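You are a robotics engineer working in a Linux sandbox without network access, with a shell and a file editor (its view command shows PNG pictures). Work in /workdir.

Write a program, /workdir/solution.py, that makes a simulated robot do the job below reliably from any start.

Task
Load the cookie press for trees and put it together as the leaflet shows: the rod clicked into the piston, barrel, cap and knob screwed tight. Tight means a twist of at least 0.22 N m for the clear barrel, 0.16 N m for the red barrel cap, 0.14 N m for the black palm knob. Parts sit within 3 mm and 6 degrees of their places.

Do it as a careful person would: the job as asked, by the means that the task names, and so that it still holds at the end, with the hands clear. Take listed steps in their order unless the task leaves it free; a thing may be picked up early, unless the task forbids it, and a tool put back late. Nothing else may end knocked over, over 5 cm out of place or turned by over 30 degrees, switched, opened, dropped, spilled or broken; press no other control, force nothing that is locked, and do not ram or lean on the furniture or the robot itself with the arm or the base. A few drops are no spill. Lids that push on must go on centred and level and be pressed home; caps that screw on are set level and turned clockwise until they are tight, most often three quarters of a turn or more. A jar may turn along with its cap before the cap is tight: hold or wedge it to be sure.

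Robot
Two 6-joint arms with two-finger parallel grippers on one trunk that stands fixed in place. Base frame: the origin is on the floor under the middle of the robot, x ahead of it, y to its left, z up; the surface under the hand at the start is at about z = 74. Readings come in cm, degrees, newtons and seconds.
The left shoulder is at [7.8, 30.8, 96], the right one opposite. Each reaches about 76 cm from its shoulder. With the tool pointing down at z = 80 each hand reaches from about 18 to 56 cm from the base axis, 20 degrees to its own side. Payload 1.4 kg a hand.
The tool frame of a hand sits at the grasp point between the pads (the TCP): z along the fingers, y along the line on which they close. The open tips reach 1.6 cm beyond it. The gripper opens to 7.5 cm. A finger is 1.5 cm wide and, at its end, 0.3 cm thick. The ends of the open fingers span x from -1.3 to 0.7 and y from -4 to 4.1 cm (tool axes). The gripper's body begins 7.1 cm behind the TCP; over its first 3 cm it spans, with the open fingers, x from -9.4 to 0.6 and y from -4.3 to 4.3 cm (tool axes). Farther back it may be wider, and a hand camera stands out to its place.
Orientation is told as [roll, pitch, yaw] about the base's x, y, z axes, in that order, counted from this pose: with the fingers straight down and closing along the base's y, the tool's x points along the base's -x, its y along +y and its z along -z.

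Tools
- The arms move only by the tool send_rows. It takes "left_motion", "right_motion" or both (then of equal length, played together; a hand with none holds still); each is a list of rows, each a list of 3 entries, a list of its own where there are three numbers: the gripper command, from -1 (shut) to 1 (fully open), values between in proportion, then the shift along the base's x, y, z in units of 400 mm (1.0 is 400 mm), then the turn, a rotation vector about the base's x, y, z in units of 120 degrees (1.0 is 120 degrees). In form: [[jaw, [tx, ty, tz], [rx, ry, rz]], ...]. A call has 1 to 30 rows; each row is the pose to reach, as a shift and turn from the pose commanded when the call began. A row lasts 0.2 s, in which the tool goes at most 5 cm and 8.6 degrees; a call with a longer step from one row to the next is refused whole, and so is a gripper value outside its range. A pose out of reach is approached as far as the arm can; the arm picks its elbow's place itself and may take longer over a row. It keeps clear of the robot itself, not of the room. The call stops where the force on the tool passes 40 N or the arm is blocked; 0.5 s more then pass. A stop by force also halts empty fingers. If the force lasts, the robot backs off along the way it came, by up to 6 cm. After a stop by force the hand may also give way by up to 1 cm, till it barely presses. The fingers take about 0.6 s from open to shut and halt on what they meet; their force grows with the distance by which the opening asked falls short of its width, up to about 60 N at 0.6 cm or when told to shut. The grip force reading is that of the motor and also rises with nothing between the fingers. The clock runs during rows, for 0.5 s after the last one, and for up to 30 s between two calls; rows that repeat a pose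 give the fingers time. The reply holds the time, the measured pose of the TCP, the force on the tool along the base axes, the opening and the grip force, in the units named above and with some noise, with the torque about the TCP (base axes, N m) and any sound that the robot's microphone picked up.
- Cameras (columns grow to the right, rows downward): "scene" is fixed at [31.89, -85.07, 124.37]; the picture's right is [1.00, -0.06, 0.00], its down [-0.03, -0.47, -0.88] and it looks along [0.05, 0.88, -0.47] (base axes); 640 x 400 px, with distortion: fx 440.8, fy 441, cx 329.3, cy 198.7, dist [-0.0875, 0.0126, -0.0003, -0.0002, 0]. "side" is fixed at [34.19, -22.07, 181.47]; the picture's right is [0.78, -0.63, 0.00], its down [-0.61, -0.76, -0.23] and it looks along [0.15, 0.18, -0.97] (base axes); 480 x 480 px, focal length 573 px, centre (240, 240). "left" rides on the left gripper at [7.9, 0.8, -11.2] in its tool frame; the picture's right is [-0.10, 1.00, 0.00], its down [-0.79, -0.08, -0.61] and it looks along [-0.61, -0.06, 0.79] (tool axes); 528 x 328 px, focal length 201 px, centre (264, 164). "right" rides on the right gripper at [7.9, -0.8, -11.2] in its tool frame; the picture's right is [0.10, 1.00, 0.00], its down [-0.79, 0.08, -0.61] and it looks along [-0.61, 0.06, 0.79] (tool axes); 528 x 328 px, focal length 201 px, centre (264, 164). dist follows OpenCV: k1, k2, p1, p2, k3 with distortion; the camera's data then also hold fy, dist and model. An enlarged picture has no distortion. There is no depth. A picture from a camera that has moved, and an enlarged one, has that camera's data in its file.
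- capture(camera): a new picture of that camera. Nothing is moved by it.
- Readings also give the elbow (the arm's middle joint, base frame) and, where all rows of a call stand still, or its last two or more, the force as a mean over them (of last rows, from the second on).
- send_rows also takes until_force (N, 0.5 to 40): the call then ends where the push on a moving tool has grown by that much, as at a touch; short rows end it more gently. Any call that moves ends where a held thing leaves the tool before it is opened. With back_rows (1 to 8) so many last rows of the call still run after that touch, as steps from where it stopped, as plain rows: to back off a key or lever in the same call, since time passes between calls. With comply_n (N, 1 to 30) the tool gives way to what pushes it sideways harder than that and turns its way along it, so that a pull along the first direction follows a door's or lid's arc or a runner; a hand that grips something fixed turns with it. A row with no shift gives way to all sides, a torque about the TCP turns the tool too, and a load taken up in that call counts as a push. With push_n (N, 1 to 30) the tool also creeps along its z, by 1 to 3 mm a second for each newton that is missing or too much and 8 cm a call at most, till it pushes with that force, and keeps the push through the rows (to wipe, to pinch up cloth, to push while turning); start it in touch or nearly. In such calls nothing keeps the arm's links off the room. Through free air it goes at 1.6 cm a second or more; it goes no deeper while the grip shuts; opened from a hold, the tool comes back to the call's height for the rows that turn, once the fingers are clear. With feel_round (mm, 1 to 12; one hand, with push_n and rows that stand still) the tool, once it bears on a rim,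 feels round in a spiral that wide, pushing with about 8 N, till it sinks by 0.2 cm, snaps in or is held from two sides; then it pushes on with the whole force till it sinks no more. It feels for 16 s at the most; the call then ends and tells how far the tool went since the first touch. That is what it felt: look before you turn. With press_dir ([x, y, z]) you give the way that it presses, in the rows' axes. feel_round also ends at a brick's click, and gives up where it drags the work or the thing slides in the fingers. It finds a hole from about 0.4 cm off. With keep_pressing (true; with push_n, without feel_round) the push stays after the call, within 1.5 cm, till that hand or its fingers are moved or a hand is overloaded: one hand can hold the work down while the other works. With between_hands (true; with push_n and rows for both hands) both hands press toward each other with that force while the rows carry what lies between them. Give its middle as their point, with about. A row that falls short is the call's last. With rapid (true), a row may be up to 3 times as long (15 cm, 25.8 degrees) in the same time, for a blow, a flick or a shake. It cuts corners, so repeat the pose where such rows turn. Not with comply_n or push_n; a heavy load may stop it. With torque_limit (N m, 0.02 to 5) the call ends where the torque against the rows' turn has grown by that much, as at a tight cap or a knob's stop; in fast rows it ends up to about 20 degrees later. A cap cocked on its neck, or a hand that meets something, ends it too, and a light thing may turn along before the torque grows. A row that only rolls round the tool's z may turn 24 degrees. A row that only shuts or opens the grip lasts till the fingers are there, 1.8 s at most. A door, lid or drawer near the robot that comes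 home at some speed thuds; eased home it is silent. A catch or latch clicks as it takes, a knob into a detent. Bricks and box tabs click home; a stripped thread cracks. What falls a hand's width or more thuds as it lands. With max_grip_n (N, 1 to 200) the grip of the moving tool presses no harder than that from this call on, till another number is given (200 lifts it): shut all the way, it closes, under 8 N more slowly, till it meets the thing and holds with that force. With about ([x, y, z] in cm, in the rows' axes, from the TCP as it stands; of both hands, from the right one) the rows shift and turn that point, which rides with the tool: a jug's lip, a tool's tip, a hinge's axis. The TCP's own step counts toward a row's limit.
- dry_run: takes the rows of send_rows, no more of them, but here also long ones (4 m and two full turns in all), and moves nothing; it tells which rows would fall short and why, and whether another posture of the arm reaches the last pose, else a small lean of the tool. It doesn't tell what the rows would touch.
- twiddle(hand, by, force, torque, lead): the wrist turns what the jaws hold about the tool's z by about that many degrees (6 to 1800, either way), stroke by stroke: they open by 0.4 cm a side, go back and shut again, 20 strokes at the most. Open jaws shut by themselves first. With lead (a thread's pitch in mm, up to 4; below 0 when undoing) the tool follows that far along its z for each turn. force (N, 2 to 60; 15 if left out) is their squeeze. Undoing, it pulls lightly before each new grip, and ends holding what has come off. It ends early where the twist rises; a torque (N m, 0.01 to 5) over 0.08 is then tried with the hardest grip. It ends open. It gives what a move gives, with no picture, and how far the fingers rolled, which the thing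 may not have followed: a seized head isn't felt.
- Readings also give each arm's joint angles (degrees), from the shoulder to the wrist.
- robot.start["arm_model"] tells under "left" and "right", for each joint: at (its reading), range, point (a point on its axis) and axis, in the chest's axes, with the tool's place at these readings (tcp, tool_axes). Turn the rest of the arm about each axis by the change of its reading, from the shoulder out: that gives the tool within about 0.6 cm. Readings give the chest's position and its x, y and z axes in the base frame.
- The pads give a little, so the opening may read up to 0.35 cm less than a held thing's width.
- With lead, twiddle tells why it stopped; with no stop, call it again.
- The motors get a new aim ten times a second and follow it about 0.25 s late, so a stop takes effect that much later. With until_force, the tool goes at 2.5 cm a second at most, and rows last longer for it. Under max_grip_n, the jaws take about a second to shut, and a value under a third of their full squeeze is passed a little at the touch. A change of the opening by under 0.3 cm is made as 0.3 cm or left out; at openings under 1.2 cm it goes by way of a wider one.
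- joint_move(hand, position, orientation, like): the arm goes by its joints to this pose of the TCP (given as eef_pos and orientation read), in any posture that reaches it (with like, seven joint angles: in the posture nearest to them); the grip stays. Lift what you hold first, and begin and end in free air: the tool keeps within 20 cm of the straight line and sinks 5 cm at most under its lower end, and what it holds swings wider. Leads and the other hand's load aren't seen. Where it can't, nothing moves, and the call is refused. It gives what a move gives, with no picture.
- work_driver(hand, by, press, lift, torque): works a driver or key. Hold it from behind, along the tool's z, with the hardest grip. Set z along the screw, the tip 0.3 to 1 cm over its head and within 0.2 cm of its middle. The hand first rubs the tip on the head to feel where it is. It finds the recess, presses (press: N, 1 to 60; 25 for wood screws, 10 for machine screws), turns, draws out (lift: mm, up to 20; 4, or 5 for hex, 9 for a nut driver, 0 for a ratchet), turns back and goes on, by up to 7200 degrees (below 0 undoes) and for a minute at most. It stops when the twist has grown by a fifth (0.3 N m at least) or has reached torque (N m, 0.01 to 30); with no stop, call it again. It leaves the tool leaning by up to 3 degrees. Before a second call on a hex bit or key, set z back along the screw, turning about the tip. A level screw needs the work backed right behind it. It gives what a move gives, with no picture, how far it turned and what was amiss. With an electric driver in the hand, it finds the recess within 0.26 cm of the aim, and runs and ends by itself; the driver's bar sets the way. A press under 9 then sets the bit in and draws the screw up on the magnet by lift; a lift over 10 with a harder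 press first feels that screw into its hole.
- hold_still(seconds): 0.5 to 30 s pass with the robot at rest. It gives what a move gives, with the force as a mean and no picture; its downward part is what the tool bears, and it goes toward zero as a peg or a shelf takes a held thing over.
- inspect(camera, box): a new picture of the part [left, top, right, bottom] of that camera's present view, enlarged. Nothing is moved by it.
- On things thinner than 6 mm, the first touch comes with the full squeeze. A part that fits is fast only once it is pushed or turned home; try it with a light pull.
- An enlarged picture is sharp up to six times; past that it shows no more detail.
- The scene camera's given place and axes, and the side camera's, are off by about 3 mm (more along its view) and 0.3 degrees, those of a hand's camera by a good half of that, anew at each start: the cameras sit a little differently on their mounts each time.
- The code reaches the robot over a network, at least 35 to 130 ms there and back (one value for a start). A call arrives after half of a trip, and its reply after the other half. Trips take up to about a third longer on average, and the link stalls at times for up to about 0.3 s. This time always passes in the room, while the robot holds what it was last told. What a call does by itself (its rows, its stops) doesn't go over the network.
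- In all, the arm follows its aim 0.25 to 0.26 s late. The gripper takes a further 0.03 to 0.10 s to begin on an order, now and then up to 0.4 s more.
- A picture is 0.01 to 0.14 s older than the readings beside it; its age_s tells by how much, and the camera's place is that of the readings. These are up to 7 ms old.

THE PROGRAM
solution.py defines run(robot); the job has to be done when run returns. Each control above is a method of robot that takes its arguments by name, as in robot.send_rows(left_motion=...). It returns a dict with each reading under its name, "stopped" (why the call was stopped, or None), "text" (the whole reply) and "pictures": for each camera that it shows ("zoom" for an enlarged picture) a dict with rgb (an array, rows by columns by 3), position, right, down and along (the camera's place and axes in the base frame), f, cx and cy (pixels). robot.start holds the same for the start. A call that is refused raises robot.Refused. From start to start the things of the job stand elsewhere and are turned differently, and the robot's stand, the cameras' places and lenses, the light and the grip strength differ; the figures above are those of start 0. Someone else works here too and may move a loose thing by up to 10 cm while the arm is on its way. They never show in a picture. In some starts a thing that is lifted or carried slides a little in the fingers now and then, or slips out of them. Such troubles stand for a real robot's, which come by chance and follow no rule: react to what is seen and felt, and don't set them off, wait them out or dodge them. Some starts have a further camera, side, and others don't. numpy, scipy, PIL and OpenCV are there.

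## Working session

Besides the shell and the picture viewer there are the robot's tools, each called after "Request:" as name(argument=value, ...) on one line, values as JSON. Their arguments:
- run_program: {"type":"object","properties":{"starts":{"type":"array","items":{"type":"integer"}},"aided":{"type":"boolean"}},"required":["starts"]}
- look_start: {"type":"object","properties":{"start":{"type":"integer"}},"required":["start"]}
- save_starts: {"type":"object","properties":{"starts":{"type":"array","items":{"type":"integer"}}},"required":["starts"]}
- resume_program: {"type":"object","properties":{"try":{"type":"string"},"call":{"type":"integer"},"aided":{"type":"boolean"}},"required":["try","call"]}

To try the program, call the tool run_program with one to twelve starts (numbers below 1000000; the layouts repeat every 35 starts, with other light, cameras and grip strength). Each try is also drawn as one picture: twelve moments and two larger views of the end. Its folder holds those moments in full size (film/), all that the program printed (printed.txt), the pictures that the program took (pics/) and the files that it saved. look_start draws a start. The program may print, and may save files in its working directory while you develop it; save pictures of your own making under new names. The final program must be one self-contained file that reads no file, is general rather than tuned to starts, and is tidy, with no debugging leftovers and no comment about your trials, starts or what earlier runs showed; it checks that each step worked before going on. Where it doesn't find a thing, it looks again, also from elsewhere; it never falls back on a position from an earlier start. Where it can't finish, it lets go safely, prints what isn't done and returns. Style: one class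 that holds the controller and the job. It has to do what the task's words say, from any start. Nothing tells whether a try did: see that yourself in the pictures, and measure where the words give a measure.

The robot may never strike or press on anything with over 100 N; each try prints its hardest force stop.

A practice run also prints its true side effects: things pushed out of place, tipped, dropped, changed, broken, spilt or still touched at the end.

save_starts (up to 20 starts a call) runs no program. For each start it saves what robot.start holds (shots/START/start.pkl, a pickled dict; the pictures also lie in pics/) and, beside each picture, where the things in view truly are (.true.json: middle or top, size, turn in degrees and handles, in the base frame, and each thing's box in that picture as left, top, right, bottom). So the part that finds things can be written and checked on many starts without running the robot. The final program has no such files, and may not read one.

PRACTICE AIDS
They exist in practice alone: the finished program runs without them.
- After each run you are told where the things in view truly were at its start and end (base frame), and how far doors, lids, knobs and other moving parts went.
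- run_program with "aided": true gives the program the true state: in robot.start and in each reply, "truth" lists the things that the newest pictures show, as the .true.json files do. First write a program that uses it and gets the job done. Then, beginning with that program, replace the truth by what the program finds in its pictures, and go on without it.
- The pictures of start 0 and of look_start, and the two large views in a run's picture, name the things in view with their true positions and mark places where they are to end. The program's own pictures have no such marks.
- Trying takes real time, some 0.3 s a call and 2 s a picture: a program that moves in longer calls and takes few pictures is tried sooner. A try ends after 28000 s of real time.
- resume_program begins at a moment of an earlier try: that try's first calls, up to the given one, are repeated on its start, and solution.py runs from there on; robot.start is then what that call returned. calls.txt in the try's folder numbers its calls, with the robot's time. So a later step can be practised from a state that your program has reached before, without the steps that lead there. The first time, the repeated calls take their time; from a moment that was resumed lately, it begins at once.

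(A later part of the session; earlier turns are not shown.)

```bash
cd /workdir; cat src/p7_job.py
```

```text
    # ---- fitting parts together

    def on_axis(self, guide, height):
        p, R = self.pose(guide)
        return p + height * R[:, 2]

    def height(self, name, guide):
        """How high a part's foot is along its guide."""
        p, R = self.pose(guide)
        return (self.pose(name)[0] - p) @ R[:, 2]

    def lowest_foot(self, hand, fit):
        """How low the held part can go before the fingers meet the rim."""
        if fit.rim is None:
            return fit.seat
        p, R = self.frames[self.arms[hand].held].pose
        spheres = hand_spheres(fit.width + 0.8)
        return max(fit.seat, fit.rim + 0.25 - ((spheres[:, :3] - p) @ R[:, 2] - spheres[:, 3]).min())

    def check_fit(self, hand, guide):
        """Measures the held part and its guide; the clear barrel needs a second point of view."""
        self.check_load(hand)
        self.check(hand, guide)
        for name in ("barrel", "ring") if self.arms[hand].held == "barrel" else ():
            self.look("scene", name)

    def sound(self, hand, fit):
        """Stands the held part on its guide's rim, off centre, to feel how high it truly is."""
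        name, aside = self.arms[hand].held, 1.4 * unit(self.pose(hand)[1][:, 2] * [1, 1, 0])

        def over_rim(rise):
            return self.holding(hand, self.on_axis(fit.guide, fit.entry + rise) + aside)

        self.settle(hand, over_rim(1.3), 0.3)
        self.glide(hand, over_rim(0), 0.4)
        self.push(hand, 6)
        self.relax(hand)
        miss = fit.entry - self.height(name, fit.guide)
        if abs(miss) < 1.6:
            self.correct(self.relation(name, fit.guide)[2:3], np.array([miss]), np.array([[0.05 ** 2]]))
        self.glide(hand, over_rim(1.3))
        if abs(miss) >= 1.6:
            raise Trouble(f"the {name} does not meet the {fit.guide}")

    def line_up(self, hand, fit):
        """Holds the part just above its entry, in line with its guide."""
        for rise, tolerance in ((0.9, 0.25), (0.5, 0.15), (0.45, 0.08)):
            height = max(fit.entry, self.lowest_foot(hand, fit) - 0.2) + rise
            self.settle(hand, self.holding(hand, self.on_axis(fit.guide, height)), tolerance)
            if tolerance > 0.1:
                self.check_fit(hand, fit.guide)

    def hover(self, hand, fit, height):
        """Holds the part right over its guide, to be dropped in. False if it won't stay there."""
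        for _ in range(3):
            self.settle(hand, self.holding(hand, self.on_axis(fit.guide, height)), 0.08, 0.4)
            self.check_fit(hand, fit.guide)
            if np.linalg.norm((self.pose(self.arms[hand].held)[0] - self.on_axis(fit.guide, height))[:2]) < 0.13:
                return True
        return False

    def sink(self, hand, fit, depth):
        """Lowers the held part along its guide to this height. False if it catches on the way."""
        arm = self.arms[hand]
        for _ in range(25):
            height = self.height(arm.held, fit.guide)
            if height < depth + (0.25 if arm.force[2] > 4 else 0.12):
                return True
            if arm.force[2] > 4 and not self.wiggle(hand, fit, max(height - 0.35, depth + 0.25)):
                return self.height(arm.held, fit.guide) < depth + 0.4
            goal = max(depth, self.height(arm.held, fit.guide) - 1.5)
            self.glide(hand, self.holding(hand, self.on_axis(fit.guide, goal)), 0.5)
        return False

    def wiggle(self, hand, fit, depth):
        """Feels round in a spiral under a light push. True if the part has dropped to this height."""
        arm = self.arms[hand]
        self.relax(hand)
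        start, share = self.pose(hand), np.linspace(0, 1, 40)
        self.push(hand, 4)
        for inner, outer in ((0, 0.3), (0.3, 0.5), (0.5, 0.7)):
            offsets = np.interp(share, [0, 0.1, 0.9, 1], [0, inner, outer, 0])[:, None] * heading(14 * share)
            path = joint_readings(arm, start[0] + offsets, np.tile(start[1], (len(share), 1, 1)))[0]
            self.follow(hand, pressing(arm, path, -4 * UP), 0.3)
            if self.height(arm.held, fit.guide) < depth:
                break
        dropped = self.height(arm.held, fit.guide) < depth
        self.relax(hand)
        return dropped

    def insert(self, name):
        """Fetches a part and lowers it into its place, or as far as the fingers allow."""
        fit = FITS[name]
        self.scan("scene")
        self.find("ring")
        depth = fit.seat if fit.rim is None else max(fit.seat, fit.rim - SHAPES[name].height + 1)
        goal = ((self.on_axis(fit.guide, depth), np.eye(3)), fit.entry + 2.5 - depth,
                [part for part in self.stack("ring") if part != "rod"])
        hand = self.fetch(name, goal)
        self.bring(hand, *goal)
        self.check(hand, fit.guide)
        if name == "barrel":
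            self.sound(hand, fit)
        self.look("scene", name)
        for _ in range(3):
            self.line_up(hand, fit)
            depth = self.lowest_foot(hand, fit)
            if self.hover(hand, fit, depth) if depth > fit.entry else self.sink(hand, fit, depth):
                return hand
            self.glide(hand, self.holding(hand, self.on_axis(fit.guide, fit.entry + 1.5)), 1)
        raise Trouble(f"the {name} does not go in")

    def join(self, name, base, height, play):
        """From now on a part sits on the base, at this height and within so much play."""
        self.add(name, base, (height * UP, np.eye(3)), [play, play, 0.1, play / 6, play / 6, 0])

    def in_place(self, name, base, seat, tolerance=0.3):
        """Looks whether a part is on the stack, as it may be after a step has gone wrong."""
        self.find("ring")
        if self.root(name) == "ring":
            self.check("scene", *self.stack("ring"))
            if missed([self.look(camera, name) for camera in CAMERAS]):
                self.lose(name)
        self.find(name)
        if self.root(name) == name and self.seated(name, base, seat, tolerance):
            self.join(name, base, self.height(name, base), 0.05)
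        return self.root(name) == "ring"

    def tip_out(self):
        """Turns the ring over, low above the table, so that a disc that has caught in it falls out."""
        self.attach("disc", "ring")
        mouths = unit(heading(np.arange(0, 360, 30) * DEG) - 0.7 * UP)
        goals = [((spot + 11 * UP, along(mouth)), 0, []) for spot in self.free_spots("ring", 3) for mouth in mouths]
        plan = self.choose("ring", self.pose("ring"), holds(2, 0.6, 52, 42), goals)
        if not plan:
            raise Trouble("no hand can tip the disc out of the ring")
        self.take("ring", plan)
        self.bring(plan.hand, *plan.goal)
        for rise in (2, -2):
            self.shift(plan.hand, rise * UP, 4.7)
        self.lose("disc")
        self.fallen.add("disc")
        self.scan("scene")
        self.place_ring()

    def drop_in(self, name, play):
        """Puts in a part that needs no force, and sees that it has come to rest at its seat."""
        fit = FITS[name]
        if not self.in_place(name, fit.guide, fit.seat):
            if name == "disc" == self.root(name) and np.linalg.norm(self.pose(name)[0] - self.on_axis("ring", 2)) < 2:
                self.tip_out()
                raise Trouble("the disc had caught in the ring")
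            hand = self.insert(name)
            self.let_go(hand, 0.8)
            self.join(name, fit.guide, fit.seat, play)
            self.loosen(name, [0, 0, 0.25, 0.04, 0.04, 0])
            self.retreat(hand)
            self.check(hand, fit.guide)
        self.confirm_seat(name, fit.guide, fit.seat)

    def seated(self, name, base, seat, tolerance=0.3):
        (p, R), axis = self.pose(name), self.pose(base)[1][:, 2]
        height = self.height(name, base)
        return (abs(height - seat) < tolerance and angle_between(R[:, 2], axis) < 5 * DEG
                and np.linalg.norm(p - self.on_axis(base, height)) < 0.6)

    def confirm_seat(self, name, base, seat):
        if not any([self.look(camera, name) for camera in CAMERAS]) or not self.seated(name, base, seat):
            self.lose(name)
            raise Trouble(f"the {name} does not sit in its place")

    def click_rod(self):
        """Pushes the rod home from above. Held at a slant or by its very end, it is stood in the
        socket and taken anew."""
        if self.root("rod") == "ring":
            return self.confirm_seat("rod", "piston", FITS["rod"].seat)
        if self.root("rod") in HANDS:
            self.loosen("rod", [1, 0.02, 0.5, 0.005, 0.15, 0.005])
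            self.look("scene", "rod")
        hand = self.insert("rod")
        if self.pose(hand)[1][2, 2] > -np.cos(38 * DEG) or self.height(hand, "rod") > 9.4:
            self.let_go(hand, 2)
            self.retreat(hand)
            self.check(hand, "rod")
            hand = self.insert("rod")
        clicked = False
        for force in (13, 17, 21, 24):
            pushing = self.push(hand, force)
            clicked = "snap" in str(self.reading.get("heard"))
            if clicked or not pushing:
                break
        self.relax(hand)
        if not clicked:
            raise Trouble("the rod does not click into the piston")
        self.let_go(hand, 2)
        self.join("rod", "piston", FITS["rod"].seat, 0.02)
        self.loosen("piston", [0.06, 0.06, 0.02, 0.005, 0.005, 0])
        self.retreat(hand)
        self.check(hand, "rod", "barrel")

    # ---- screwing

    def wind(self, hand, name, angle, push, pace=3.0):
        """Turns the hand about a part's axis, pressing down meanwhile. False if it is stopped."""
        arm, centre, start = self.arms[hand], self.pose(name)[0], self.pose(hand)
        p, R = spun((centre, np.eye(3)), shifted(start, -centre),
                    np.linspace(0, angle, 2 + int(abs(angle) / (4 * DEG))))
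        path = pressing(arm, joint_readings(arm, p, R)[0], -push * UP)
        return self.follow(hand, np.vstack([np.linspace(arm.aim, path[0], 6), path]), pace)

    def facing(self, hand, name, shift=0):
        """A frame at an upright part's foot, from which the spins of this hand are counted."""
        p = self.pose(name)[0] + shift
        out = p - self.arms[hand].foot
        return p, turn(np.arctan2(out[1], out[0]) * UP)

    def spin(self, hand, name):
        across = self.pose(hand)[1][:, 1] @ self.facing(hand, name)[1]
        return np.arctan2(-across[0], across[1])

    def grips(self, hand, name, spins, shift=0):
        """The tool's poses for screwing a part at these spins."""
        return spun(self.facing(hand, name, shift), THREADS[name].grip, spins)

    def grip(self, hand, name, spin, rise=0.0):
        return tuple(part[0] for part in self.grips(hand, name, [spin], rise * UP))

    def headroom(self, name):
        """How far a hand that screws a part has to rise to be clear of the stack."""
        top = max(self.on_axis(part, SHAPES[part].height)[2] for part in self.stack(name))
        return top + TIP + 1.5 - compose(self.pose(name), THREADS[name].grip)[0][2]

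    def steadyings(self, helper, screw, hoist):
        """The ways in which the helping hand can grip the stack, with the spheres that its arm fills."""
        arm, pose = self.arms[helper], self.facing(helper, screw.steadied, hoist)
        opening = min(FITS[screw.steadied].width + 3, FULL_OPENING)
        for hold in screw.steadying:
            merit = np.minimum(*(self.merits(helper, pose, invert(shifted(hold, back * UP)), opening, 0,
                                             self.stack("ring")) for back in (0, 5)))
            angles = np.array([joint_readings(arm, *spun(pose, invert(shifted(hold, back * UP)), SPINS))[0]
                               for back in ((0, 5) if hoist.any() else (0,))])
            for k in np.flatnonzero(merit > -np.inf):
                centres, radii = arm_spheres(arm, angles[:, k], hand_spheres(opening))
                yield merit[k], (hold, SPINS[k], opening), (centres.reshape(1, -1, 3), np.tile(radii, len(angles)))

    def turning_plans(self, hand, name):
        """Ways for this hand to screw a part: its arc of spins, the door through which it comes
        and goes, the hoist, how the other hand steadies the stack, and the arc of the last stroke."""
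        screw, arm, stack = THREADS[name], self.arms[hand], self.stack(name)

        def stage(shift):
            angles = joint_readings(arm, *self.grips(hand, name, SPINS, shift))[0]
            return (self.merits(hand, self.facing(hand, name, shift), screw.grip, FULL_OPENING, 0, stack),
                    arm_spheres(arm, angles, hand_spheres(FITS[name].width + 2)))

        free, (doors, coming) = stage(0)[0] > -np.inf, stage(self.headroom(name) * UP)
        for rise, pull in screw.hoists:
            hoist = rise * UP - pull * self.facing(hand, name)[1][:, 0]
            if pull and self.gap_at(self.pose("ring")[0] + np.linspace(rise * UP, hoist, 4), stack).min() < 4.5:
                continue
            aloft, turning = stage(hoist)
            for merit, steadying, spheres in self.steadyings(other_hand(hand), screw, hoist):
                gaps = np.where(aloft > -np.inf, gaps_to(spheres, *turning), -1)
                entries = doors + (0 if rise else np.minimum(gaps_to(spheres, *coming) - 3, 0) * 3)
                for margin in (2.4, 1.2, 0.3):
                    for arc in arcs(free if rise else gaps > margin):
                        for last in arcs(arc & (gaps > margin)) if entries[arc].max() > -np.inf else ():
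                            plan = Record(hand=hand, hoist=hoist, steadying=steadying, arc=SPINS[arc][[0, -1]],
                                          last=SPINS[last][[0, -1]], door=SPINS[arc][entries[arc].argmax()])
                            plan.merit = (merit + 1.5 * np.ptp(plan.arc) + 5 * min(np.ptp(plan.last), 60 * DEG)
                                          + (1 + 3 * self.variety) * margin - rise / 30 - pull / 8
                                          + self.in_grip(hand, name, plan.arc))
                            yield plan

    def in_grip(self, hand, name, arc):
        """Whether the hand is round the part already, as it has to be for screwing."""
        spin, (p, R) = self.spin(hand, name), self.pose(hand)
        goal = self.grip(hand, name, spin)
        return (arc[0] - 4 * DEG < spin < arc[1] + 4 * DEG and np.linalg.norm(p - goal[0]) < 2
                and angle_between(R[:, 2], goal[1][:, 2]) < 8 * DEG)

    def come_round(self, hand, name, door):
        """Brings the open hand down round a part that is to be screwed."""
        self.set_jaw(hand, FITS[name].width + 2)
        self.travel(hand, self.grip(hand, name, door, self.headroom(name) + 0.5))
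        self.check(hand, name)
        self.settle(hand, self.grip(hand, name, door, self.headroom(name) - 0.5), 0.3)
        self.glide(hand, self.grip(hand, name, door, 0.8))

    def swivel(self, hand, name, spin):
        """Lets go of a part that is being screwed on, and turns the open hand round it to this spin."""
        arm = self.arms[hand]
        self.let_go(hand, FITS[name].width + 2 - arm.opening)
        self.loosen(self.root(name), [0.3, 0.3, 0.02, 0, 0, 0])
        self.check(hand, name)
        path = joint_readings(arm, *self.grips(hand, name, np.linspace(self.spin(hand, name), spin, 40)))[0]
        if not self.follow(hand, np.vstack([arm.angles, path]), 3):
            raise Trouble(f"the {hand} hand can't turn round the {name}")

    def regrip(self, hand, name, spin):
        self.swivel(hand, name, spin)
        self.check(hand, name, THREADS[name].base)
        self.settle(hand, self.grip(hand, name, spin), 0.15)
        self.clasp(hand, FITS[name].width, 60)

    def steady(self, helper, name, hold, spin, opening):
        """The helping hand comes in from the side and grips the part."""
        def goal(back):
            p, R = self.facing(helper, name)
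            return compose((p, R @ turn(spin * UP)), invert(shifted(hold, back * UP)))

        self.set_jaw(helper, opening)
        self.travel(helper, goal(5))
        for back in (2.5, 0):
            if not self.verify([helper], self.stack(name), (0.05, 0.5)):
                raise Trouble(f"the {helper} hand does not see the {name}")
            if not self.glide(helper, goal(back), 1.2):
                raise Trouble(f"the {helper} hand does not get to the {name}")
        self.settle(helper, goal(0), 0.1)
        self.clasp(helper, FITS[name].width, 60)

    def hoist(self, hand, name, shift):
        """Lifts the whole stack by a part that has been screwed on, and holds it upright."""
        self.relax(hand)
        self.site = np.r_[self.pose("ring")[0][:2], TABLE_Z]
        self.attach("ring", hand)
        self.arms[hand].held = "ring"
        self.loosen("ring", [0.1, 0.1, 0.1, DEG, DEG, 0])
        self.shift(hand, shift[2] * UP)
        self.check_load(hand)
        if missed([self.look(camera, "ring") for camera in (hand, "scene")]):
            self.attach(name, hand)
            self.arms[hand].held = name
            self.add("ring", None, (self.site, np.eye(3)), [0.5, 0.5, 0.03, 0.004, 0.004, 0])
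            raise Trouble(f"the {name} has not taken its thread")
        self.settle(hand, self.holding(hand, self.site + shift), 0.4, 1)

    def stand_stack(self, hand):
        """Takes the hoisted stack back to its site."""
        self.relax(hand)
        self.release(other_hand(hand))
        self.glide(hand, self.holding(hand, np.r_[self.site[:2], self.pose("ring")[0][2]]))
        self.lower(hand, (self.site, np.eye(3)))

    def tighten(self, hand, name, arc):
        """Turns a part on in short steps against the other hand, and a little further once it is
        tight. True if it is."""
        screw, arm, twists, tight = THREADS[name], self.arms[hand], [0, 0], 0
        while tight < 4 and self.spin(hand, name) - arc[0] > 4 * DEG and len(twists) < 22:
            if not self.wind(hand, name, -6 * DEG, 0 if arm.held else 12, 1.0):
                break
            twists.append(arm.torque[2])
            if np.mean(twists[-3:]) > screw.twist:
                tight += 4 if twists[-1] > 0.45 else 1
        return tight > 0

    def last_stroke(self, name, plan):
        """Tightens a part that has been run down its thread. True if it is tight."""
        self.regrip(plan.hand, name, plan.last[1])
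        if not plan.hoist.any():
            return self.tighten(plan.hand, name, plan.last)
        self.hoist(plan.hand, name, plan.hoist)
        self.steady(other_hand(plan.hand), THREADS[name].steadied, *plan.steadying)
        tight = self.tighten(plan.hand, name, plan.last)
        self.stand_stack(plan.hand)
        return tight

    def release(self, hand):
        """Lets go and takes the hand out of the way."""
        if self.arms[hand].jaw == -1:
            self.let_go(hand, 2.5)
        self.retreat(hand)
        self.park(hand)

    def stands_level(self):
        """The press stands on the table again, about where it was held."""
        self.add("ring", None, (np.r_[self.pose("ring")[0][:2], TABLE_Z], np.eye(3)), [0.5, 0.5, 0.03, 0.004, 0.004, 0])

    def mind_ends(self):
        """The barrel's ends look alike, but only the lower one takes the ring's thread."""
        if self.height("barrel", "ring") < THREADS["barrel"].seat + 0.25:
            frame = self.frames["barrel"]
            if frame.parent == "ring":
                self.attach("barrel", None)
            frame.pose = upended(SHAPES["barrel"], frame.pose)
            self.loosen("barrel", [0.05] * 3 + [0] * 3)
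            self.loosen("ring", [0.6, 0.6, 0, 0, 0, 0])
            self.barrel_top = -UP
            raise Trouble("the barrel is the wrong way up")

    def set_on_thread(self, name):
        screw, hand = THREADS[name], self.insert(name)
        self.push(hand, 6)
        if name == "barrel":
            self.relax(hand)
            if self.height(name, "ring") > FITS[name].seat + 0.27:
                self.wiggle(hand, FITS[name], FITS[name].seat + 0.2)
            self.check_fit(hand, "ring")
            self.mind_ends()
        self.let_go(hand, 2)
        self.join(name, screw.base, screw.seat + screw.pitch * screw.turns, 0.05)
        self.loosen(name, [0, 0, 0.2, 0, 0, 0])
        self.turns_left[name] = screw.turns

    def run_down(self, hand, name, arc):
        """Turns a part stroke by stroke by the turns that are left of its thread."""
        screw, shares = THREADS[name], [0.5, 0.9, 0.1] * 2
        while self.turns_left[name] > 0.05:
            left = self.turns_left[name] * 2 * np.pi
            stroke = min(np.ptp(arc), left)
            first = arc[0] + stroke + shares[0] * (np.ptp(arc) - stroke)
            self.regrip(hand, name, first)
            if name == "barrel" and self.turns_left[name] > screw.turns - 0.7:
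                self.mind_ends()
            stopped = not self.wind(hand, name, -stroke, 4 if name == "knob" else 10)
            gain = first - self.spin(hand, name)
            self.turns_left[name] = max(left - max(gain, 0.1), 0) / 2 / np.pi
            if stopped and gain > 45 * DEG:
                arc = first - gain + 8 * DEG, arc[1]
            elif stopped:
                shares.pop(0)
            if not shares:
                raise Trouble(f"the {hand} hand can't turn the {name}")
            p, R = self.frames[name].pose
            fall = (left / 2 / np.pi - self.turns_left[name]) * screw.pitch
            self.frames[name].pose = p - min(fall, max(p[2] - screw.seat, 0)) * UP, R
            self.loosen(name, [0, 0, 0.1, 0, 0, 0])

    def screw_on(self, name):
        """Sets a part on its thread, screws it tight and sees that it has come down to its seat."""
        screw = THREADS[name]
        if self.root(name) != "ring":
            self.find("ring")
            if name == "barrel" == self.root(name) and np.linalg.norm(self.pose("ring")[0] - self.site) > 4:
                self.place_ring()
        if self.in_place(name, screw.base, screw.seat + 0.3, 0.6):
            self.turns_left.setdefault(name, screw.turns)
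        else:
            self.set_on_thread(name)
        plan = best(plan for hand in HANDS for plan in self.turning_plans(hand, name))
        if not plan:
            raise Trouble(f"the hands have no room to turn the {name}")
        hand, helper = plan.hand, other_hand(plan.hand)
        self.release(helper)
        if not plan.hoist.any():
            self.release(hand)
            self.steady(helper, screw.steadied, *plan.steadying)
            self.loosen("ring", [0.1, 0.1, 0.05, DEG, DEG, 0])
        if not self.in_grip(hand, name, plan.arc):
            self.retreat(hand)
            self.come_round(hand, name, plan.door)
        self.run_down(hand, name, plan.arc)
        tight = self.last_stroke(name, plan)
        self.swivel(hand, name, plan.door)
        self.retreat(hand)
        if self.arms[helper].jaw == -1:
            self.let_go(helper, 2.5)
        self.stands_level()
        self.check(hand, *self.stack(name)[::-1])
        if not tight:
            self.turns_left[name] = 0.5
            raise Trouble(f"the {name} is not tight yet")
        self.confirm_seat(name, screw.base, screw.seat)

    # ---- the job

    def survey(self):
        for camera in self.vantages(LOOKOUTS[:2]):
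            self.scan(camera)
        self.find("leaflet")

    def place_ring(self):
        """Stands the foot ring where both hands can work on it."""
        self.find("ring")
        spots = self.free_spots("ring", 1)
        if not spots:
            raise Trouble("there is no room to work on the table")
        self.site = spots[0]
        if self.root("ring") in HANDS or np.linalg.norm(self.pose("ring")[0] - self.site) > 1.5:
            goal = self.site, np.eye(3)
            self.set_down(self.fetch("ring", (goal, 3, [])), goal)

    def recover(self):
        """Gets the hands clear, wherever a step has left them; the upper one makes room first."""
        idle = sorted((hand for hand in HANDS if not self.arms[hand].held), key=lambda hand: -self.pose(hand)[0][2])
        for hand in HANDS:
            self.relax(hand)
        for hand in idle:
            self.let_go(hand, 2.5)
        for hand in idle:
            self.retreat(hand)
            if len(idle) == 2 and np.linalg.norm(self.pose("left")[0] - self.pose("right")[0]) < 20:
                with suppress(Trouble):
                    self.park(hand)
        for hand, arm in self.arms.items():
            if arm.held == "ring" and "barrel" in self.stack(hand):
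                self.stand_stack(hand)
            self.retreat(hand)

    def attempt(self, title, step, *arguments):
        """Tries a step a few times. True once it has worked."""
        for count in range(8):
            try:
                self.variety = 0.3 * count
                if count:
                    self.recover()
                step(*arguments)
                return True
            except (Trouble, self.robot.Refused, ValueError, LookupError, cv2.error) as trouble:
                print(f"Trouble with '{title}': {trouble}")
        return False

    def steps(self):
        return [("look over the table", self.survey),
                ("stand the foot ring up", self.place_ring),
                ("lay the tree disc into the ring", self.drop_in, "disc", 0.05),
                ("screw the barrel tight", self.screw_on, "barrel"),
                ("load the dough", self.drop_in, "dough", 0.15),
                ("put the piston in", self.drop_in, "piston", 0.07),
                ("click the rod into the piston", self.click_rod),
                ("screw the cap tight", self.screw_on, "cap"),
                ("slide the collar on", self.drop_in, "collar", 0.03),
                ("screw the knob tight", self.screw_on, "knob")]

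    def work(self):
        left = self.steps()
        while left and self.attempt(*left[0]):
            left.pop(0)
        self.attempt("clear the hands", self.stand_back)
        print("Not done: " + "; ".join(step[0] for step in left) if left else "The cookie press is ready.")

    def stand_back(self):
        """Puts down whatever is still held and takes both hands away from the work."""
        self.recover()
        for hand, arm in self.arms.items():
            if arm.held:
                self.put_aside(hand)
            self.park(hand)


def run(robot):
    CookiePress(robot).work()
```

```bash
cd /workdir; cat src/p5b_find.py; cat src/p5a_route.py; cat t33.py; grep -n "@9[0-9]\|@10[0-9]" runs/055_start68/log.txt | cut -c1-200 | head -40; ls runs/055_start68/pics | head -150 | tr '\n' ' '
```

```text
    # ---- finding things

    def gap_at(self, points, ignore=()):
        """How far each point is from the nearest thing."""
        return np.min([distance(bulk(SHAPES[name], self.pose(name)), points)
                       for name in self.parts() if name not in ignore] + [distance(TRUNK[0], points)], 0)

    def suppose(self, view, name, centre, R, slack):
        """Tracks a thing or its stack afresh, as showing in the picture where this place of its
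        middle would. The slack tells how far it may be from resting level there."""
        shape, root = SHAPES[name], self.root(name)
        pose = centre - R[:, 2] * shape.height / 2, R
        if root != name:
            p, R_root = compose(pose, compose(invert(self.pose(name)), self.pose(root)))
            pose = p, turn(turn_vector(R_root))
        self.add(root, None, pose, [6, 6, 0.03 + slack, 0.004 + slack / 4, 0.004 + slack / 4, 0.1])
        across = along(centre - view.pose[0])[:, :2].T
        rows = across @ (lever(R[:, 2] * shape.height / 2) @ self.relation(name, view.camera))[:3]
        self.correct(rows, np.zeros(2), np.eye(2) * (1 if shape.flat else 0.4) ** 2)

    def rating(self, view, name, guess):
        """How well a guess at a thing's place fits a picture."""
        self.suppose(view, name, *guess)
        fit = self.fit(view, name)
        self.forget(self.root(name))
        if fit is None or fit.match < 0.35 or fit.share < 0.6 and name == "rod" and guess[1][2, 2] < 0.5:
            return 0
        return fit.support - fit.surprise / 200 - 0.08 * min(guess[2], 1)

    def hints(self, name):
        """Where other things suggest that the middle of this one is, and how it is turned."""
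        known, hints = self.parts(), []
        if name in FITS and name in self.last_seen and FITS[name].guide in self.stack("ring"):
            hints.append((self.on_axis(FITS[name].guide, FITS[name].seat + SHAPES[name].height / 2), np.eye(3)))
        if name == "rod" and "holder" in known:
            hints.append((self.on_axis("holder", 6.1), np.eye(3)))
        for end in ("star", "heart") if name == "rack" and "disc" in known else ():
            if end in known:
                centre = np.r_[self.pose("disc")[0][:2], TABLE_Z + 0.3]
                x, y, _ = self.pose(end)[0] - centre
                hints.append((centre, turn(np.arctan2(y, x) * UP)))
        return hints

    def seek(self, view, name):
        """Searches a picture for a thing whose place is unknown, and takes a closer look."""
        shape, eye = SHAPES[name], self.pose(view.camera)[0]
        last = None if name in self.fallen else self.last_seen.get(self.root(name))
        hubs, reach = ([arm.foot for arm in self.arms.values()], 76) if last is None else ([last], 16)

        def usable(centres):
            away = np.min([np.hypot(*(centres - hub)[:, :2].T) for hub in hubs], 0)
            plausible = (away < reach) & (unit(eye - centres)[:, 2] > 0.15) | shape.flat
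            return plausible & ~self.hidden(eye, centres, name) & (self.gap_at(centres) > shape.half.min() / 2)

        view.pose = self.pose(view.camera)
        if self.root(name) == name:
            guesses = sightings(view, shape, rests(name, name in self.fallen), usable) + self.hints(name)
        else:
            height = self.height(name, self.root(name)) + shape.height / 2
            guesses = sightings(view, shape, [(height, np.eye(3))], usable)
        ratings = [self.rating(view, name, (*guess, 0)) for guess in guesses]
        for k in np.argsort(ratings)[:-3:-1]:
            if ratings[k] < 0.3:
                break
            centre, R = guesses[k]
            self.suppose(view, name, centre, R, 0.5)
            close = self.close_up(view.camera.split()[0], name) or view
            variants = [(centre, R, 0), (centre, R, 1)][:2 - shape.flat]
            if name in self.fallen and name in FITS and self.root(name) == name:
                variants += topplings(name, centre, R)
            scores = [self.rating(close, name, variant) for variant in variants]
            if max(scores) > 0.55:
                self.suppose(view, name, *variants[np.argmax(scores)])
                if self.measure(close, name):
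                    self.unproven[self.root(name)] = eye
                    return
                self.forget(self.root(name))

    def verify(self, cameras, names, doubts=(0.05, 0.5, 2)):
        """Measures a loose part or a stack with the first camera that shows it, casting further
        round if it has shifted. False if it is not there, None if it is out of sight."""
        results = []
        for doubt in doubts:
            slack = min(doubt, 0.5)
            self.loosen(self.bottom(names[0]), [doubt, doubt, slack / 5, slack / 30, slack / 30, slack / 10])
            for camera in cameras:
                results += [self.look(camera, name) for name in names]
                if True in results:
                    return True
                if False in results and doubt == doubts[0]:
                    break
            if False not in results:
                return None
        return False

    def mind_stub(self):
        """Looks at which end a rod that has fallen has its thread. True if it is the other one."""
        (p, R), shank, vote = self.pose("rod"), SHAPES["rod"].profile[2, 1], 0
        ends = p + np.outer([-1.2, 0, shank, shank + 1.2], R[:, 2])
        for camera in CAMERAS:
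            view = self.frames[camera + " camera"].view
            view.pose = self.pose(camera + " camera")
            if (framed(view, ends) & ~self.hidden(view.pose[0], ends, "rod")).all() and abs(
                    unit(p - view.pose[0]) @ R[:, 2]) < 0.8:
                view = self.snap(camera, window(view, project(view, ends), 12))
                vote += stub_contrast(view, ends[1], -R[:, 2]) - stub_contrast(view, ends[2], R[:, 2])
        if vote > 1:
            self.add("rod", None, (ends[2], R * [1, -1, -1]), [0.3, 0.3, 0.1, 0.02, 0.02, 0.03])
        return vote > 1

    def scan(self, camera):
        """Measures the things in a camera's view, and seeks those whose places are unknown."""
        view = self.snap(camera)
        roots = [name for name in self.parts() if self.root(name) == name != "rack"]
        for root in roots:
            self.loosen(root, [0.03, 0.03, 0, 0, 0, 0])
        fits = {name: self.fit(view, name) for root in roots for name in self.stack(root)}
        clearest = sorted(filter(fits.get, fits), key=lambda name: -fits[name].support * fits[name].share)
        seen = {name: self.measure(view, name) for name in clearest}
        gone = {root: self.pose(root) for root in roots
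                if missed([seen.get(name) for name in self.stack(root)])
                and self.verify([camera], self.stack(root), (0.05, 0.5)) is False}
        for root in gone:
            self.lose(root)
        for name in SHAPES:
            if name not in self.parts():
                self.seek(view, name)
        for root in gone.keys() - self.parts() - self.unproven.keys():
            self.add(root, None, gone[root], [0.2, 0.2, 0.05, 0.01, 0.01, 0.02])
        if camera in HANDS and list(seen.values()).count(True) > 1:
            view.pose = self.pose(view.camera)
            self.table |= framed(view, GRID) & tinted(sample(view.colours, project(view, GRID)), "table")

    def vantages(self, lookouts):
        """Moves the hands from one lookout to the next, and yields each camera as it is ready."""
        for hand in HANDS:
            self.park(hand)
        yield "scene"
        for hand in HANDS:
            for lookout in lookouts:
                goal = station(hand, *lookout)
                if self.clearance(hand, joint_readings(self.arms[hand], *goal)[0][None], self.carried(hand)) > 2:
                    self.travel(hand, goal)
                    yield hand
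            self.park(hand)

    def find(self, name):
        """Looks for a thing until its place is known: from where the cameras are, then from elsewhere."""
        if name in self.parts():
            return
        for cameras in (CAMERAS, self.vantages(LOOKOUTS), self.vantages(LOOKOUTS[::-1])):
            for camera in cameras:
                self.scan(camera)
                if name in self.parts():
                    return
            self.fallen.add(name)
        raise Trouble(f"the {name} is nowhere to be seen")

    def free_spots(self, name, count):
        """Some places on the table, the best first, with room to set a part down and take it again."""
        rest = self.stack(name)
        own = np.min([distance(bulk(SHAPES[part], self.pose(part)), GRID) for part in rest], 0) < 2
        inland = ndimage.distance_transform_edt(ndimage.binary_closing(self.table | own, np.ones((2, 2))))
        room = np.minimum(self.gap_at(GRID + UP, rest), self.gap_at(GRID + 7 * UP, rest) - 2)
        near, far = np.sort([np.linalg.norm((GRID - arm.foot)[..., :2], axis=2)
                             for arm in self.arms.values()], 0)
        stretch = (np.maximum(near - 37, 0) + np.maximum(far - 43, 0) + far / 10
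                   + 2 * np.maximum(29 - GRID[..., 0], 0))
        merit = np.minimum(room, 9) + np.minimum(inland, 7) - 0.7 * stretch
        merit[(inland < SHAPES[name].radius + 1.5) | (room < SHAPES[name].radius + 1.5)] = -np.inf
        spots = []
        while len(spots) < count and merit.max() > -np.inf:
            spots.append(GRID.reshape(-1, 3)[merit.argmax()])
            merit[np.linalg.norm(GRID - spots[-1], axis=2) < 5] = -np.inf
        return spots

    # ---- keeping clear

    def carried(self, hand, opening=None):
        """The spheres of a gripper and of what it holds, in the tool's frame."""
        back = invert(self.pose(hand))
        load = [body_spheres(SHAPES[name], compose(back, self.pose(name))) for name in self.stack(hand)]
        return np.vstack([hand_spheres(self.arms[hand].opening if opening is None else opening)] + load)

    def clearance(self, hand, path, carried, ignore=()):
        """The least gap that the arm leaves to its surroundings at each of these joint readings."""
        arm, other = self.arms[hand], self.arms[other_hand(hand)]
        (centres, radii), believed = arm_spheres(arm, path, carried), read_spheres(arm, path, carried)[0]
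        gaps = [2 * (centres[..., 2] - radii - TABLE_Z).min(1)]
        gaps += [least_gaps(bulk(SHAPES[name], self.pose(name)), centres, radii) for name in self.parts()
                 if name not in ignore and self.root(name) != hand]
        gaps += [least_gaps(solid, believed, radii) for solid in TRUNK]
        gaps += [least_gaps(solid, believed[:, :len(carried)], carried[:, 3]) for solid in PEDESTALS]
        if other_hand(hand) not in ignore:
            gaps.append(gaps_to(arm_spheres(other, other.angles[None], hand_spheres(other.opening)), centres, radii))
        return np.min(gaps, 0)

    def leeway(self, hand, angles, spare):
        """How far joint readings stay from the ends of their ranges and of the reach, in degrees."""
        low, high = self.arms[hand].limits.T
        return np.minimum(np.minimum(angles - low, high - angles).min(-1) / DEG, 6 * (spare - 0.4))

    def route(self, hand, goal):
        """The joint readings on a short way to the goal that keeps well clear of everything."""
        arm, start = self.arms[hand], self.pose(hand)
        low, high = arm.limits.T + [[3 * DEG], [-3 * DEG]]
        low[2] = 15 * DEG
        carried, end = self.carried(hand), self.line(hand, goal, goal, 1)[0]
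        chosen = None
        for lift, inward in ((None, 0), (0, 0), (4, 0), (8, 0), (13, 0), (19, 0), (6, 8), (13, 8),
                             (20, 8), (13, 16), (24, 16)):
            stops = [arm.angles, end]
            if lift is not None:
                height = max(start[0][2], goal[0][2]) + lift
                tops = [shifted(pose, (height - pose[0][2]) * UP
                                + inward * unit((arm.foot - pose[0]) * [1, 1, 0]))
                        for pose in (start, goal)]
                over = np.vstack([self.line(hand, start, tops[0], 4)[1:],
                                  self.line(hand, tops[1], goal, 4)[:-1]])
                stops[1:1] = np.clip(over, low, high)
            path = np.vstack([np.linspace(a, b, int(abs(b - a).max() / (2.5 * DEG)) + 1, endpoint=False)
                              for a, b in zip(stops, stops[1:])] + [end])
            gaps = self.clearance(hand, path, carried)
            gone = np.r_[0, np.cumsum(np.linalg.norm(np.diff(linkage(arm, path).p, axis=0), axis=1))]
            wanted = np.minimum(np.minimum(gaps[0] + gone / 4, gaps[-1] + (gone[-1] - gone) / 4), 3)
            lack = np.maximum(wanted - gaps, 0).max()
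            cost = gone[-1] + 40 * lack + 1000 * (gaps.min() < min(0.5, gaps[0] - 0.1, gaps[-1] - 0.1))
            if chosen is None or cost < chosen[0]:
                chosen = cost, path
            if lack < 0.05:
                break
        return chosen[1] if chosen[0] < 1000 else None

    def get_clear(self, hand):
        """Takes a hand that is hemmed in a little way towards where it has the most room."""
        start, ways = self.pose(hand), []
        for direction in filter(any, product((-1, 0, 1), repeat=3)):
            path = self.line(hand, start, shifted(start, 6 * unit(direction)), 7)
            gaps = self.clearance(hand, path, self.carried(hand))
            if gaps[0] < min(gaps.min() + 0.1, 1.5) and self.leeway(hand, path[-1], 9) > 0:
                ways.append(Record(merit=gaps.sum(), path=path))
        if ways:
            self.follow(hand, best(ways).path, 1.5)

    def travel(self, hand, goal):
        arm, path = self.arms[hand], self.route(hand, goal)
        if path is None or not self.follow(hand, path, 3.5 if arm.held else 4.7):
            self.get_clear(hand)
            raise Trouble(f"the {hand} arm finds no free way")
        if abs(arm.aim - arm.angles).max() > DEG:
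            arm.aim = arm.angles

    def park(self, hand):
        """Takes an idle hand out of the way, to its own side."""
        home = station(hand, *HOME)
        if np.linalg.norm(self.pose(hand)[0] - home[0]) > 4:
            self.travel(hand, home)

    def retreat(self, hand):
        """Backs a hand away from whatever is round its fingers."""
        p, R = self.pose(hand)
        if R[2, 2] > -0.6 and not self.arms[hand].held and self.gap_at(p) < 3 and p[2] > TABLE_Z + 5:
            return self.shift(hand, -min(7 - self.gap_at(p), 7) * R[:, 2])
        spheres = self.carried(hand)
        lowest = p[2] + (spheres[:, :3] @ R[2] - spheres[:, 3]).min()
        near = [bulk(SHAPES[name], self.pose(name)) for name in self.parts()
                if self.root(name) != hand and not SHAPES[name].flat]
        tops = [solid.centre[2] + solid.half[0] * np.hypot(*solid.axes[:2, 2]) + solid.half[1] * abs(solid.axes[2, 2])
                for solid in near if np.linalg.norm((solid.centre - p)[:2]) < 6]
        rise = max(tops + [TABLE_Z + 2]) + 2 - lowest
        return rise < 0.5 or self.shift(hand, rise * UP)
from t32 import *
for run in sys.argv[1:]:
    for s,view,tag in states(run):
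        s.close_up=lambda c,n:(setattr(view,'pose',s.pose(view.camera)),view)[1]; fired=[]
        add=Dev.add; s.add=lambda *a:(fired.append(1),add(s,*a))[1]
        h0=s.height('right','rod'); t=time.time()
        try: s.check_load('right')
        except Trouble as e: print('  ',e)
        p,R=s.frames['rod'].pose
        print(tag,'h %.2f -> %.2f'%(h0,s.height('right','rod')),'tilt %.1f'%(np.arctan2(R[0,2],-R[2,2])/DEG),'FIRED' if fired else '','sup %.2f'%s.last_fit.support,'%.1fs'%(time.time()-t))
186:  @90 scene barrel sup 0.91 sur 6 m1.0 sh0.6 d[ 0.07 -0.05 -0.02] r[ 0.04 -0.06  0.06] barrel c[26.46  1.85 76.57] tilt 90.1 true [26.1, 2.2, 76.6] tilt 90 yaw -133.0 0.09s
188:  @92 left  barrel sup 0.77 sur 1 m1.0 sh1.0 d[-0.01 -0.04  0.06] r[-0.07  0.01  0.03] barrel c[26.45  1.84 76.57] tilt 90.1 true [26.1, 2.2, 76.6] tilt 90 yaw -133.0 0.09s
193:  @97 left  barrel sup 0.74 sur 1 m0.9 sh0.8 d[-0.08  0.02  0.06] r[-0.35  0.38 -0.16] barrel c[26.28  1.86 81.17] tilt 90.6 true [26.0, 2.3, 81.1] tilt 90 yaw 23.0 0.10s
195:  @99 left  barrel sup 0.17 sur 4 m0.5 sh0.8 REJECT d[ 0.   -0.   -0.08] r[-0.05 -0.25  0.  ] barrel c[32.87 -7.95 84.04] tilt 1.7 true [35.7, -11.7, 84.7] tilt 127 yaw 151.0 0.08s
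196:  @100 left  barrel sup 0.36 sur 13 m0.5 sh0.8 REJECT d[ 0.7  -0.98  1.2 ] r[-0.08  0.28  0.02] barrel c[32.81 -7.99 83.98] tilt 1.7 true [35.7, -11.7, 84.6] tilt 127 yaw 151.0 0.09s
199:  @102 scene leaflet sup 0.89 sur 0 m0.9 sh1.0 d[-0.01  0.02  0.01] r[-0.01 -0.01 -0.01] leaflet c[ 74.9  -13.44  87.32] tilt 60.0 true [76.6, -13.4, 87.3] tilt 0 yaw -97.0 0.03s
200:  @102 scene heart sup 0.89 sur 0 m1.0 sh1.0 d[-0.    0.01 -0.  ] r[-0.01 -0.01 -0.02] heart c[34.35  7.12 76.34] tilt 0.2 true [34.0, 7.5, 76.3] tilt 0 yaw -90.0 0.03s
201:  @102 scene dough sup 0.86 sur 0 m1.0 sh1.0 d[ 0. -0. -0.] r[-0.01 -0.    0.  ] dough c[63.7  21.75 77.79] tilt 0.0 true [63.4, 22.1, 77.8] tilt 0 yaw -30.0 0.03s
202:  @102 scene star sup 0.82 sur 0 m1.0 sh1.0 d[ 0.01  0.01 -0.  ] r[-0.02  0.01 -0.05] star c[34.37 24.16 76.34] tilt 0.2 true [34.0, 24.5, 76.3] tilt 0 yaw -90.0 0.07s
203:  @102 scene holder sup 0.93 sur 0 m0.9 sh0.8 d[-0.   -0.01 -0.  ] r[-0.    0.   -0.01] holder c[ 50.33 -27.4   75.51] tilt 0.2 0.03s
204:  @102 scene collar sup 0.78 sur 0 m1.0 sh1.0 d[-0.01 -0.01 -0.  ] r[ 0.01  0.01 -0.01] collar c[ 52.63 -23.94  75.2 ] tilt 0.0 true [52.3, -23.5, 75.2] tilt 0 yaw -108.0 0.03s
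205:  @102 scene cap sup 0.78 sur 1 m1.0 sh1.0 d[ 0.01 -0.02 -0.  ] r[0.02 0.01 0.01] cap c[42.78 -2.07 75.05] tilt 0.1 true [42.4, -1.7, 75.0] tilt 0 yaw 150.0 0.03s
206:  @102 scene coaster sup 0.77 sur 0 m1.0 sh1.0 d[0.   0.01 0.  ] r[ 0.01 -0.02 -0.03] coaster c[49.32 19.57 74.39] tilt 0.3 true [49.0, 20.0, 74.3] tilt 0 yaw -90.0 0.07s
207:  @102 scene knob sup 0.71 sur 1 m1.0 sh1.0 d[ 0.01  0.   -0.  ] r[0.03 0.01 0.01] knob c[56.41 -9.6  75.39] tilt 0.2 true [56.0, -9.2, 75.4] tilt 0 yaw 63.0 0.03s
208:  @102 scene piston sup 0.70 sur 0 m0.9 sh1.0 d[ 0.04 -0.   -0.  ] r[ 0.   -0.02  0.04] piston c[ 42.94 -39.23  75.11] tilt 0.2 true [42.6, -38.8, 75.1] tilt 0 yaw -165.0 0.03s
209:  @102 scene rod sup 0.80 sur 0 m1.0 sh0.8 d[-0.01  0.01 -0.01] r[-0.01  0.03  0.02] rod c[ 50.42 -27.35  80.06] tilt 0.1 true [50.0, -27.0, 80.1] tilt 0 yaw -90.0 0.03s
210:  @102 scene ring sup 0.69 sur 2 m1.0 sh0.9 d[-0.03 -0.01  0.02] r[0.05 0.03 0.  ] ring c[32.83 -8.25 75.41] tilt 0.2 true [32.6, -7.9, 75.3] tilt 0 yaw -110.0 0.03s
213:  @104 left  barrel sup 0.39 sur 7 m0.5 sh0.8 REJECT d[ 0.34 -0.64  0.97] r[ 0.29 -0.32 -0.02] barrel c[32.98 -8.36 83.94] tilt 0.5 true [35.1, -12.5, 84.7] tilt 125 yaw 145.0 0.09s
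214:  @105 left  barrel sup 0.40 sur 3 m0.5 sh0.8 REJECT d[ 0.25 -0.45  1.06] r[ 0.89  0.46 -0.01] barrel c[32.97 -8.33 83.91] tilt 0.5 true [35.1, -12.4, 84.7] tilt 125 yaw 145.0 0.09s
218:  @108 scene leaflet sup 0.89 sur 0 m0.9 sh1.0 d[-0.01  0.02  0.01] r[-0.01 -0.01 -0.01] leaflet c[ 74.9  -13.44  87.32] tilt 60.0 true [76.6, -13.4, 87.3] tilt 0 yaw -97.0 0.03s
219:  @108 scene heart sup 0.87 sur 1 m1.0 sh1.0 d[ 0.02 -0.01 -0.  ] r[0.   0.02 0.01] heart c[34.37  7.1  76.34] tilt 0.2 true [34.0, 7.5, 76.3] tilt 0 yaw -90.0 0.03s
220:  @108 scene dough sup 0.86 sur 0 m1.0 sh1.0 d[ 0. -0. -0.] r[-0.01 -0.01 -0.  ] dough c[63.71 21.75 77.79] tilt 0.0 true [63.4, 22.1, 77.8] tilt 0 yaw -30.0 0.03s
221:  @108 scene star sup 0.82 sur 0 m1.0 sh1.0 d[ 0.  0. -0.] r[-0.02  0.01 -0.05] star c[34.37 24.15 76.34] tilt 0.2 true [34.0, 24.5, 76.3] tilt 0 yaw -90.0 0.08s
222:  @108 scene holder sup 0.93 sur 0 m0.9 sh0.8 d[ 0.   -0.01 -0.  ] r[-0.    0.01 -0.01] holder c[ 50.33 -27.42  75.51] tilt 0.2 0.03s
223:  @108 scene cap sup 0.79 sur 1 m1.0 sh1.0 d[ 0.01 -0.02 -0.  ] r[0.01 0.01 0.01] cap c[42.79 -2.09 75.05] tilt 0.1 true [42.4, -1.7, 75.0] tilt 0 yaw 150.0 0.03s
224:  @108 scene collar sup 0.77 sur 0 m1.0 sh1.0 d[-0.   -0.01 -0.  ] r[ 0.01  0.01 -0.01] collar c[ 52.63 -23.96  75.2 ] tilt 0.1 true [52.3, -23.5, 75.2] tilt 0 yaw -108.0 0.03s
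225:  @108 scene coaster sup 0.77 sur 0 m1.0 sh1.0 d[-0. -0.  0.] r[ 0.   -0.02 -0.04] coaster c[49.32 19.56 74.39] tilt 0.3 true [49.0, 20.0, 74.3] tilt 0 yaw -90.0 0.07s
226:  @108 scene piston sup 0.76 sur 0 m0.9 sh1.0 d[ 0.01  0.01 -0.  ] r[-0.   -0.01  0.01] piston c[ 42.96 -39.24  75.11] tilt 0.2 true [42.6, -38.8, 75.1] tilt 0 yaw -165.0 0.03s
227:  @108 scene knob sup 0.72 sur 1 m1.0 sh1.0 d[ 0.  0. -0.] r[0.03 0.01 0.01] knob c[56.42 -9.61 75.39] tilt 0.2 true [56.0, -9.2, 75.4] tilt 0 yaw 63.0 0.03s
228:  @108 scene rod sup 0.80 sur 0 m1.0 sh0.8 d[-0.    0.01 -0.  ] r[-0.    0.03  0.02] rod c[ 50.42 -27.35  80.06] tilt 0.1 true [50.0, -27.0, 80.1] tilt 0 yaw -90.0 0.03s
229:  @108 scene ring sup 0.66 sur 1 m1.0 sh0.8 d[-0.03 -0.01  0.  ] r[0.07 0.04 0.  ] ring c[32.8  -8.26 75.41] tilt 0.3 true [32.6, -7.9, 75.3] tilt 0 yaw -110.0 0.03s
000_left.json 000_left.png 000_right.json 000_right.png 000_scene.json 000_scene.png 000_side.json 000_side.png 003_scene.json 003_scene.png 004_zoom.json 004_zoom.png 005_zoom.json 005_zoom.png 006_zoom.json 006_zoom.png 007_zoom.json 007_zoom.png 008_zoom.json 008_zoom.png 009_zoom.json 009_zoom.png 010_zoom.json 010_zoom.png 012_zoom.json 012_zoom.png 013_zoom.json 013_zoom.png 014_zoom.json 014_zoom.png 015_zoom.json 015_zoom.png 016_zoom.json 016_zoom.png 017_zoom.json 017_zoom.png 019_zoom.json 019_zoom.png 020_zoom.json 020_zoom.png 021_zoom.json 021_zoom.png 024_left.json 024_left.png 025_zoom.json 025_zoom.png 027_left.json 027_left.png 031_right.json 031_right.png 034_right.json 034_right.png 039_right.json 039_right.png 040_zoom.json 040_zoom.png 041_zoom.json 041_zoom.png 043_zoom.json 043_zoom.png 048_zoom.json 048_zoom.png 050_zoom.json 050_zoom.png 053_zoom.json 053_zoom.png 057_zoom.json 057_zoom.png 058_scene.json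 058_scene.png 063_left.json 063_left.png 064_zoom.json 064_zoom.png 065_zoom.json 065_zoom.png 068_zoom.json 068_zoom.png 073_zoom.json 073_zoom.png 075_zoom.json 075_zoom.png 076_zoom.json 076_zoom.png 078_zoom.json 078_zoom.png 079_zoom.json 079_zoom.png 082_zoom.json 082_zoom.png 083_zoom.json 083_zoom.png 092_zoom.json 092_zoom.png 093_zoom.json 093_zoom.png 096_zoom.json 096_zoom.png 097_zoom.json 097_zoom.png 098_scene.json 098_scene.png 102_left.json 102_left.png 103_zoom.json 103_zoom.png 104_zoom.json 104_zoom.png 106_zoom.json 106_zoom.png 112_zoom.json 112_zoom.png 115_zoom.json 115_zoom.png 116_zoom.json 116_zoom.png 118_scene.json 118_scene.png 120_zoom.json 120_zoom.png 121_zoom.json 121_zoom.png 124_scene.json 124_scene.png 126_zoom.json 126_zoom.png 127_zoom.json 127_zoom.png 130_scene.json 130_scene.png 132_zoom.json 132_zoom.png 133_zoom.json 133_zoom.png 135_scene.json 135_scene.png 137_zoom.json 137_zoom.png 138_zoom.json 138_zoom.png 140_scene.json 140_scene.png 142_zoom.json 142_zoom.png 143_zoom.json 143_zoom.png 146_scene.json 146_scene.png 148_zoom.json 148_zoom.png 
```

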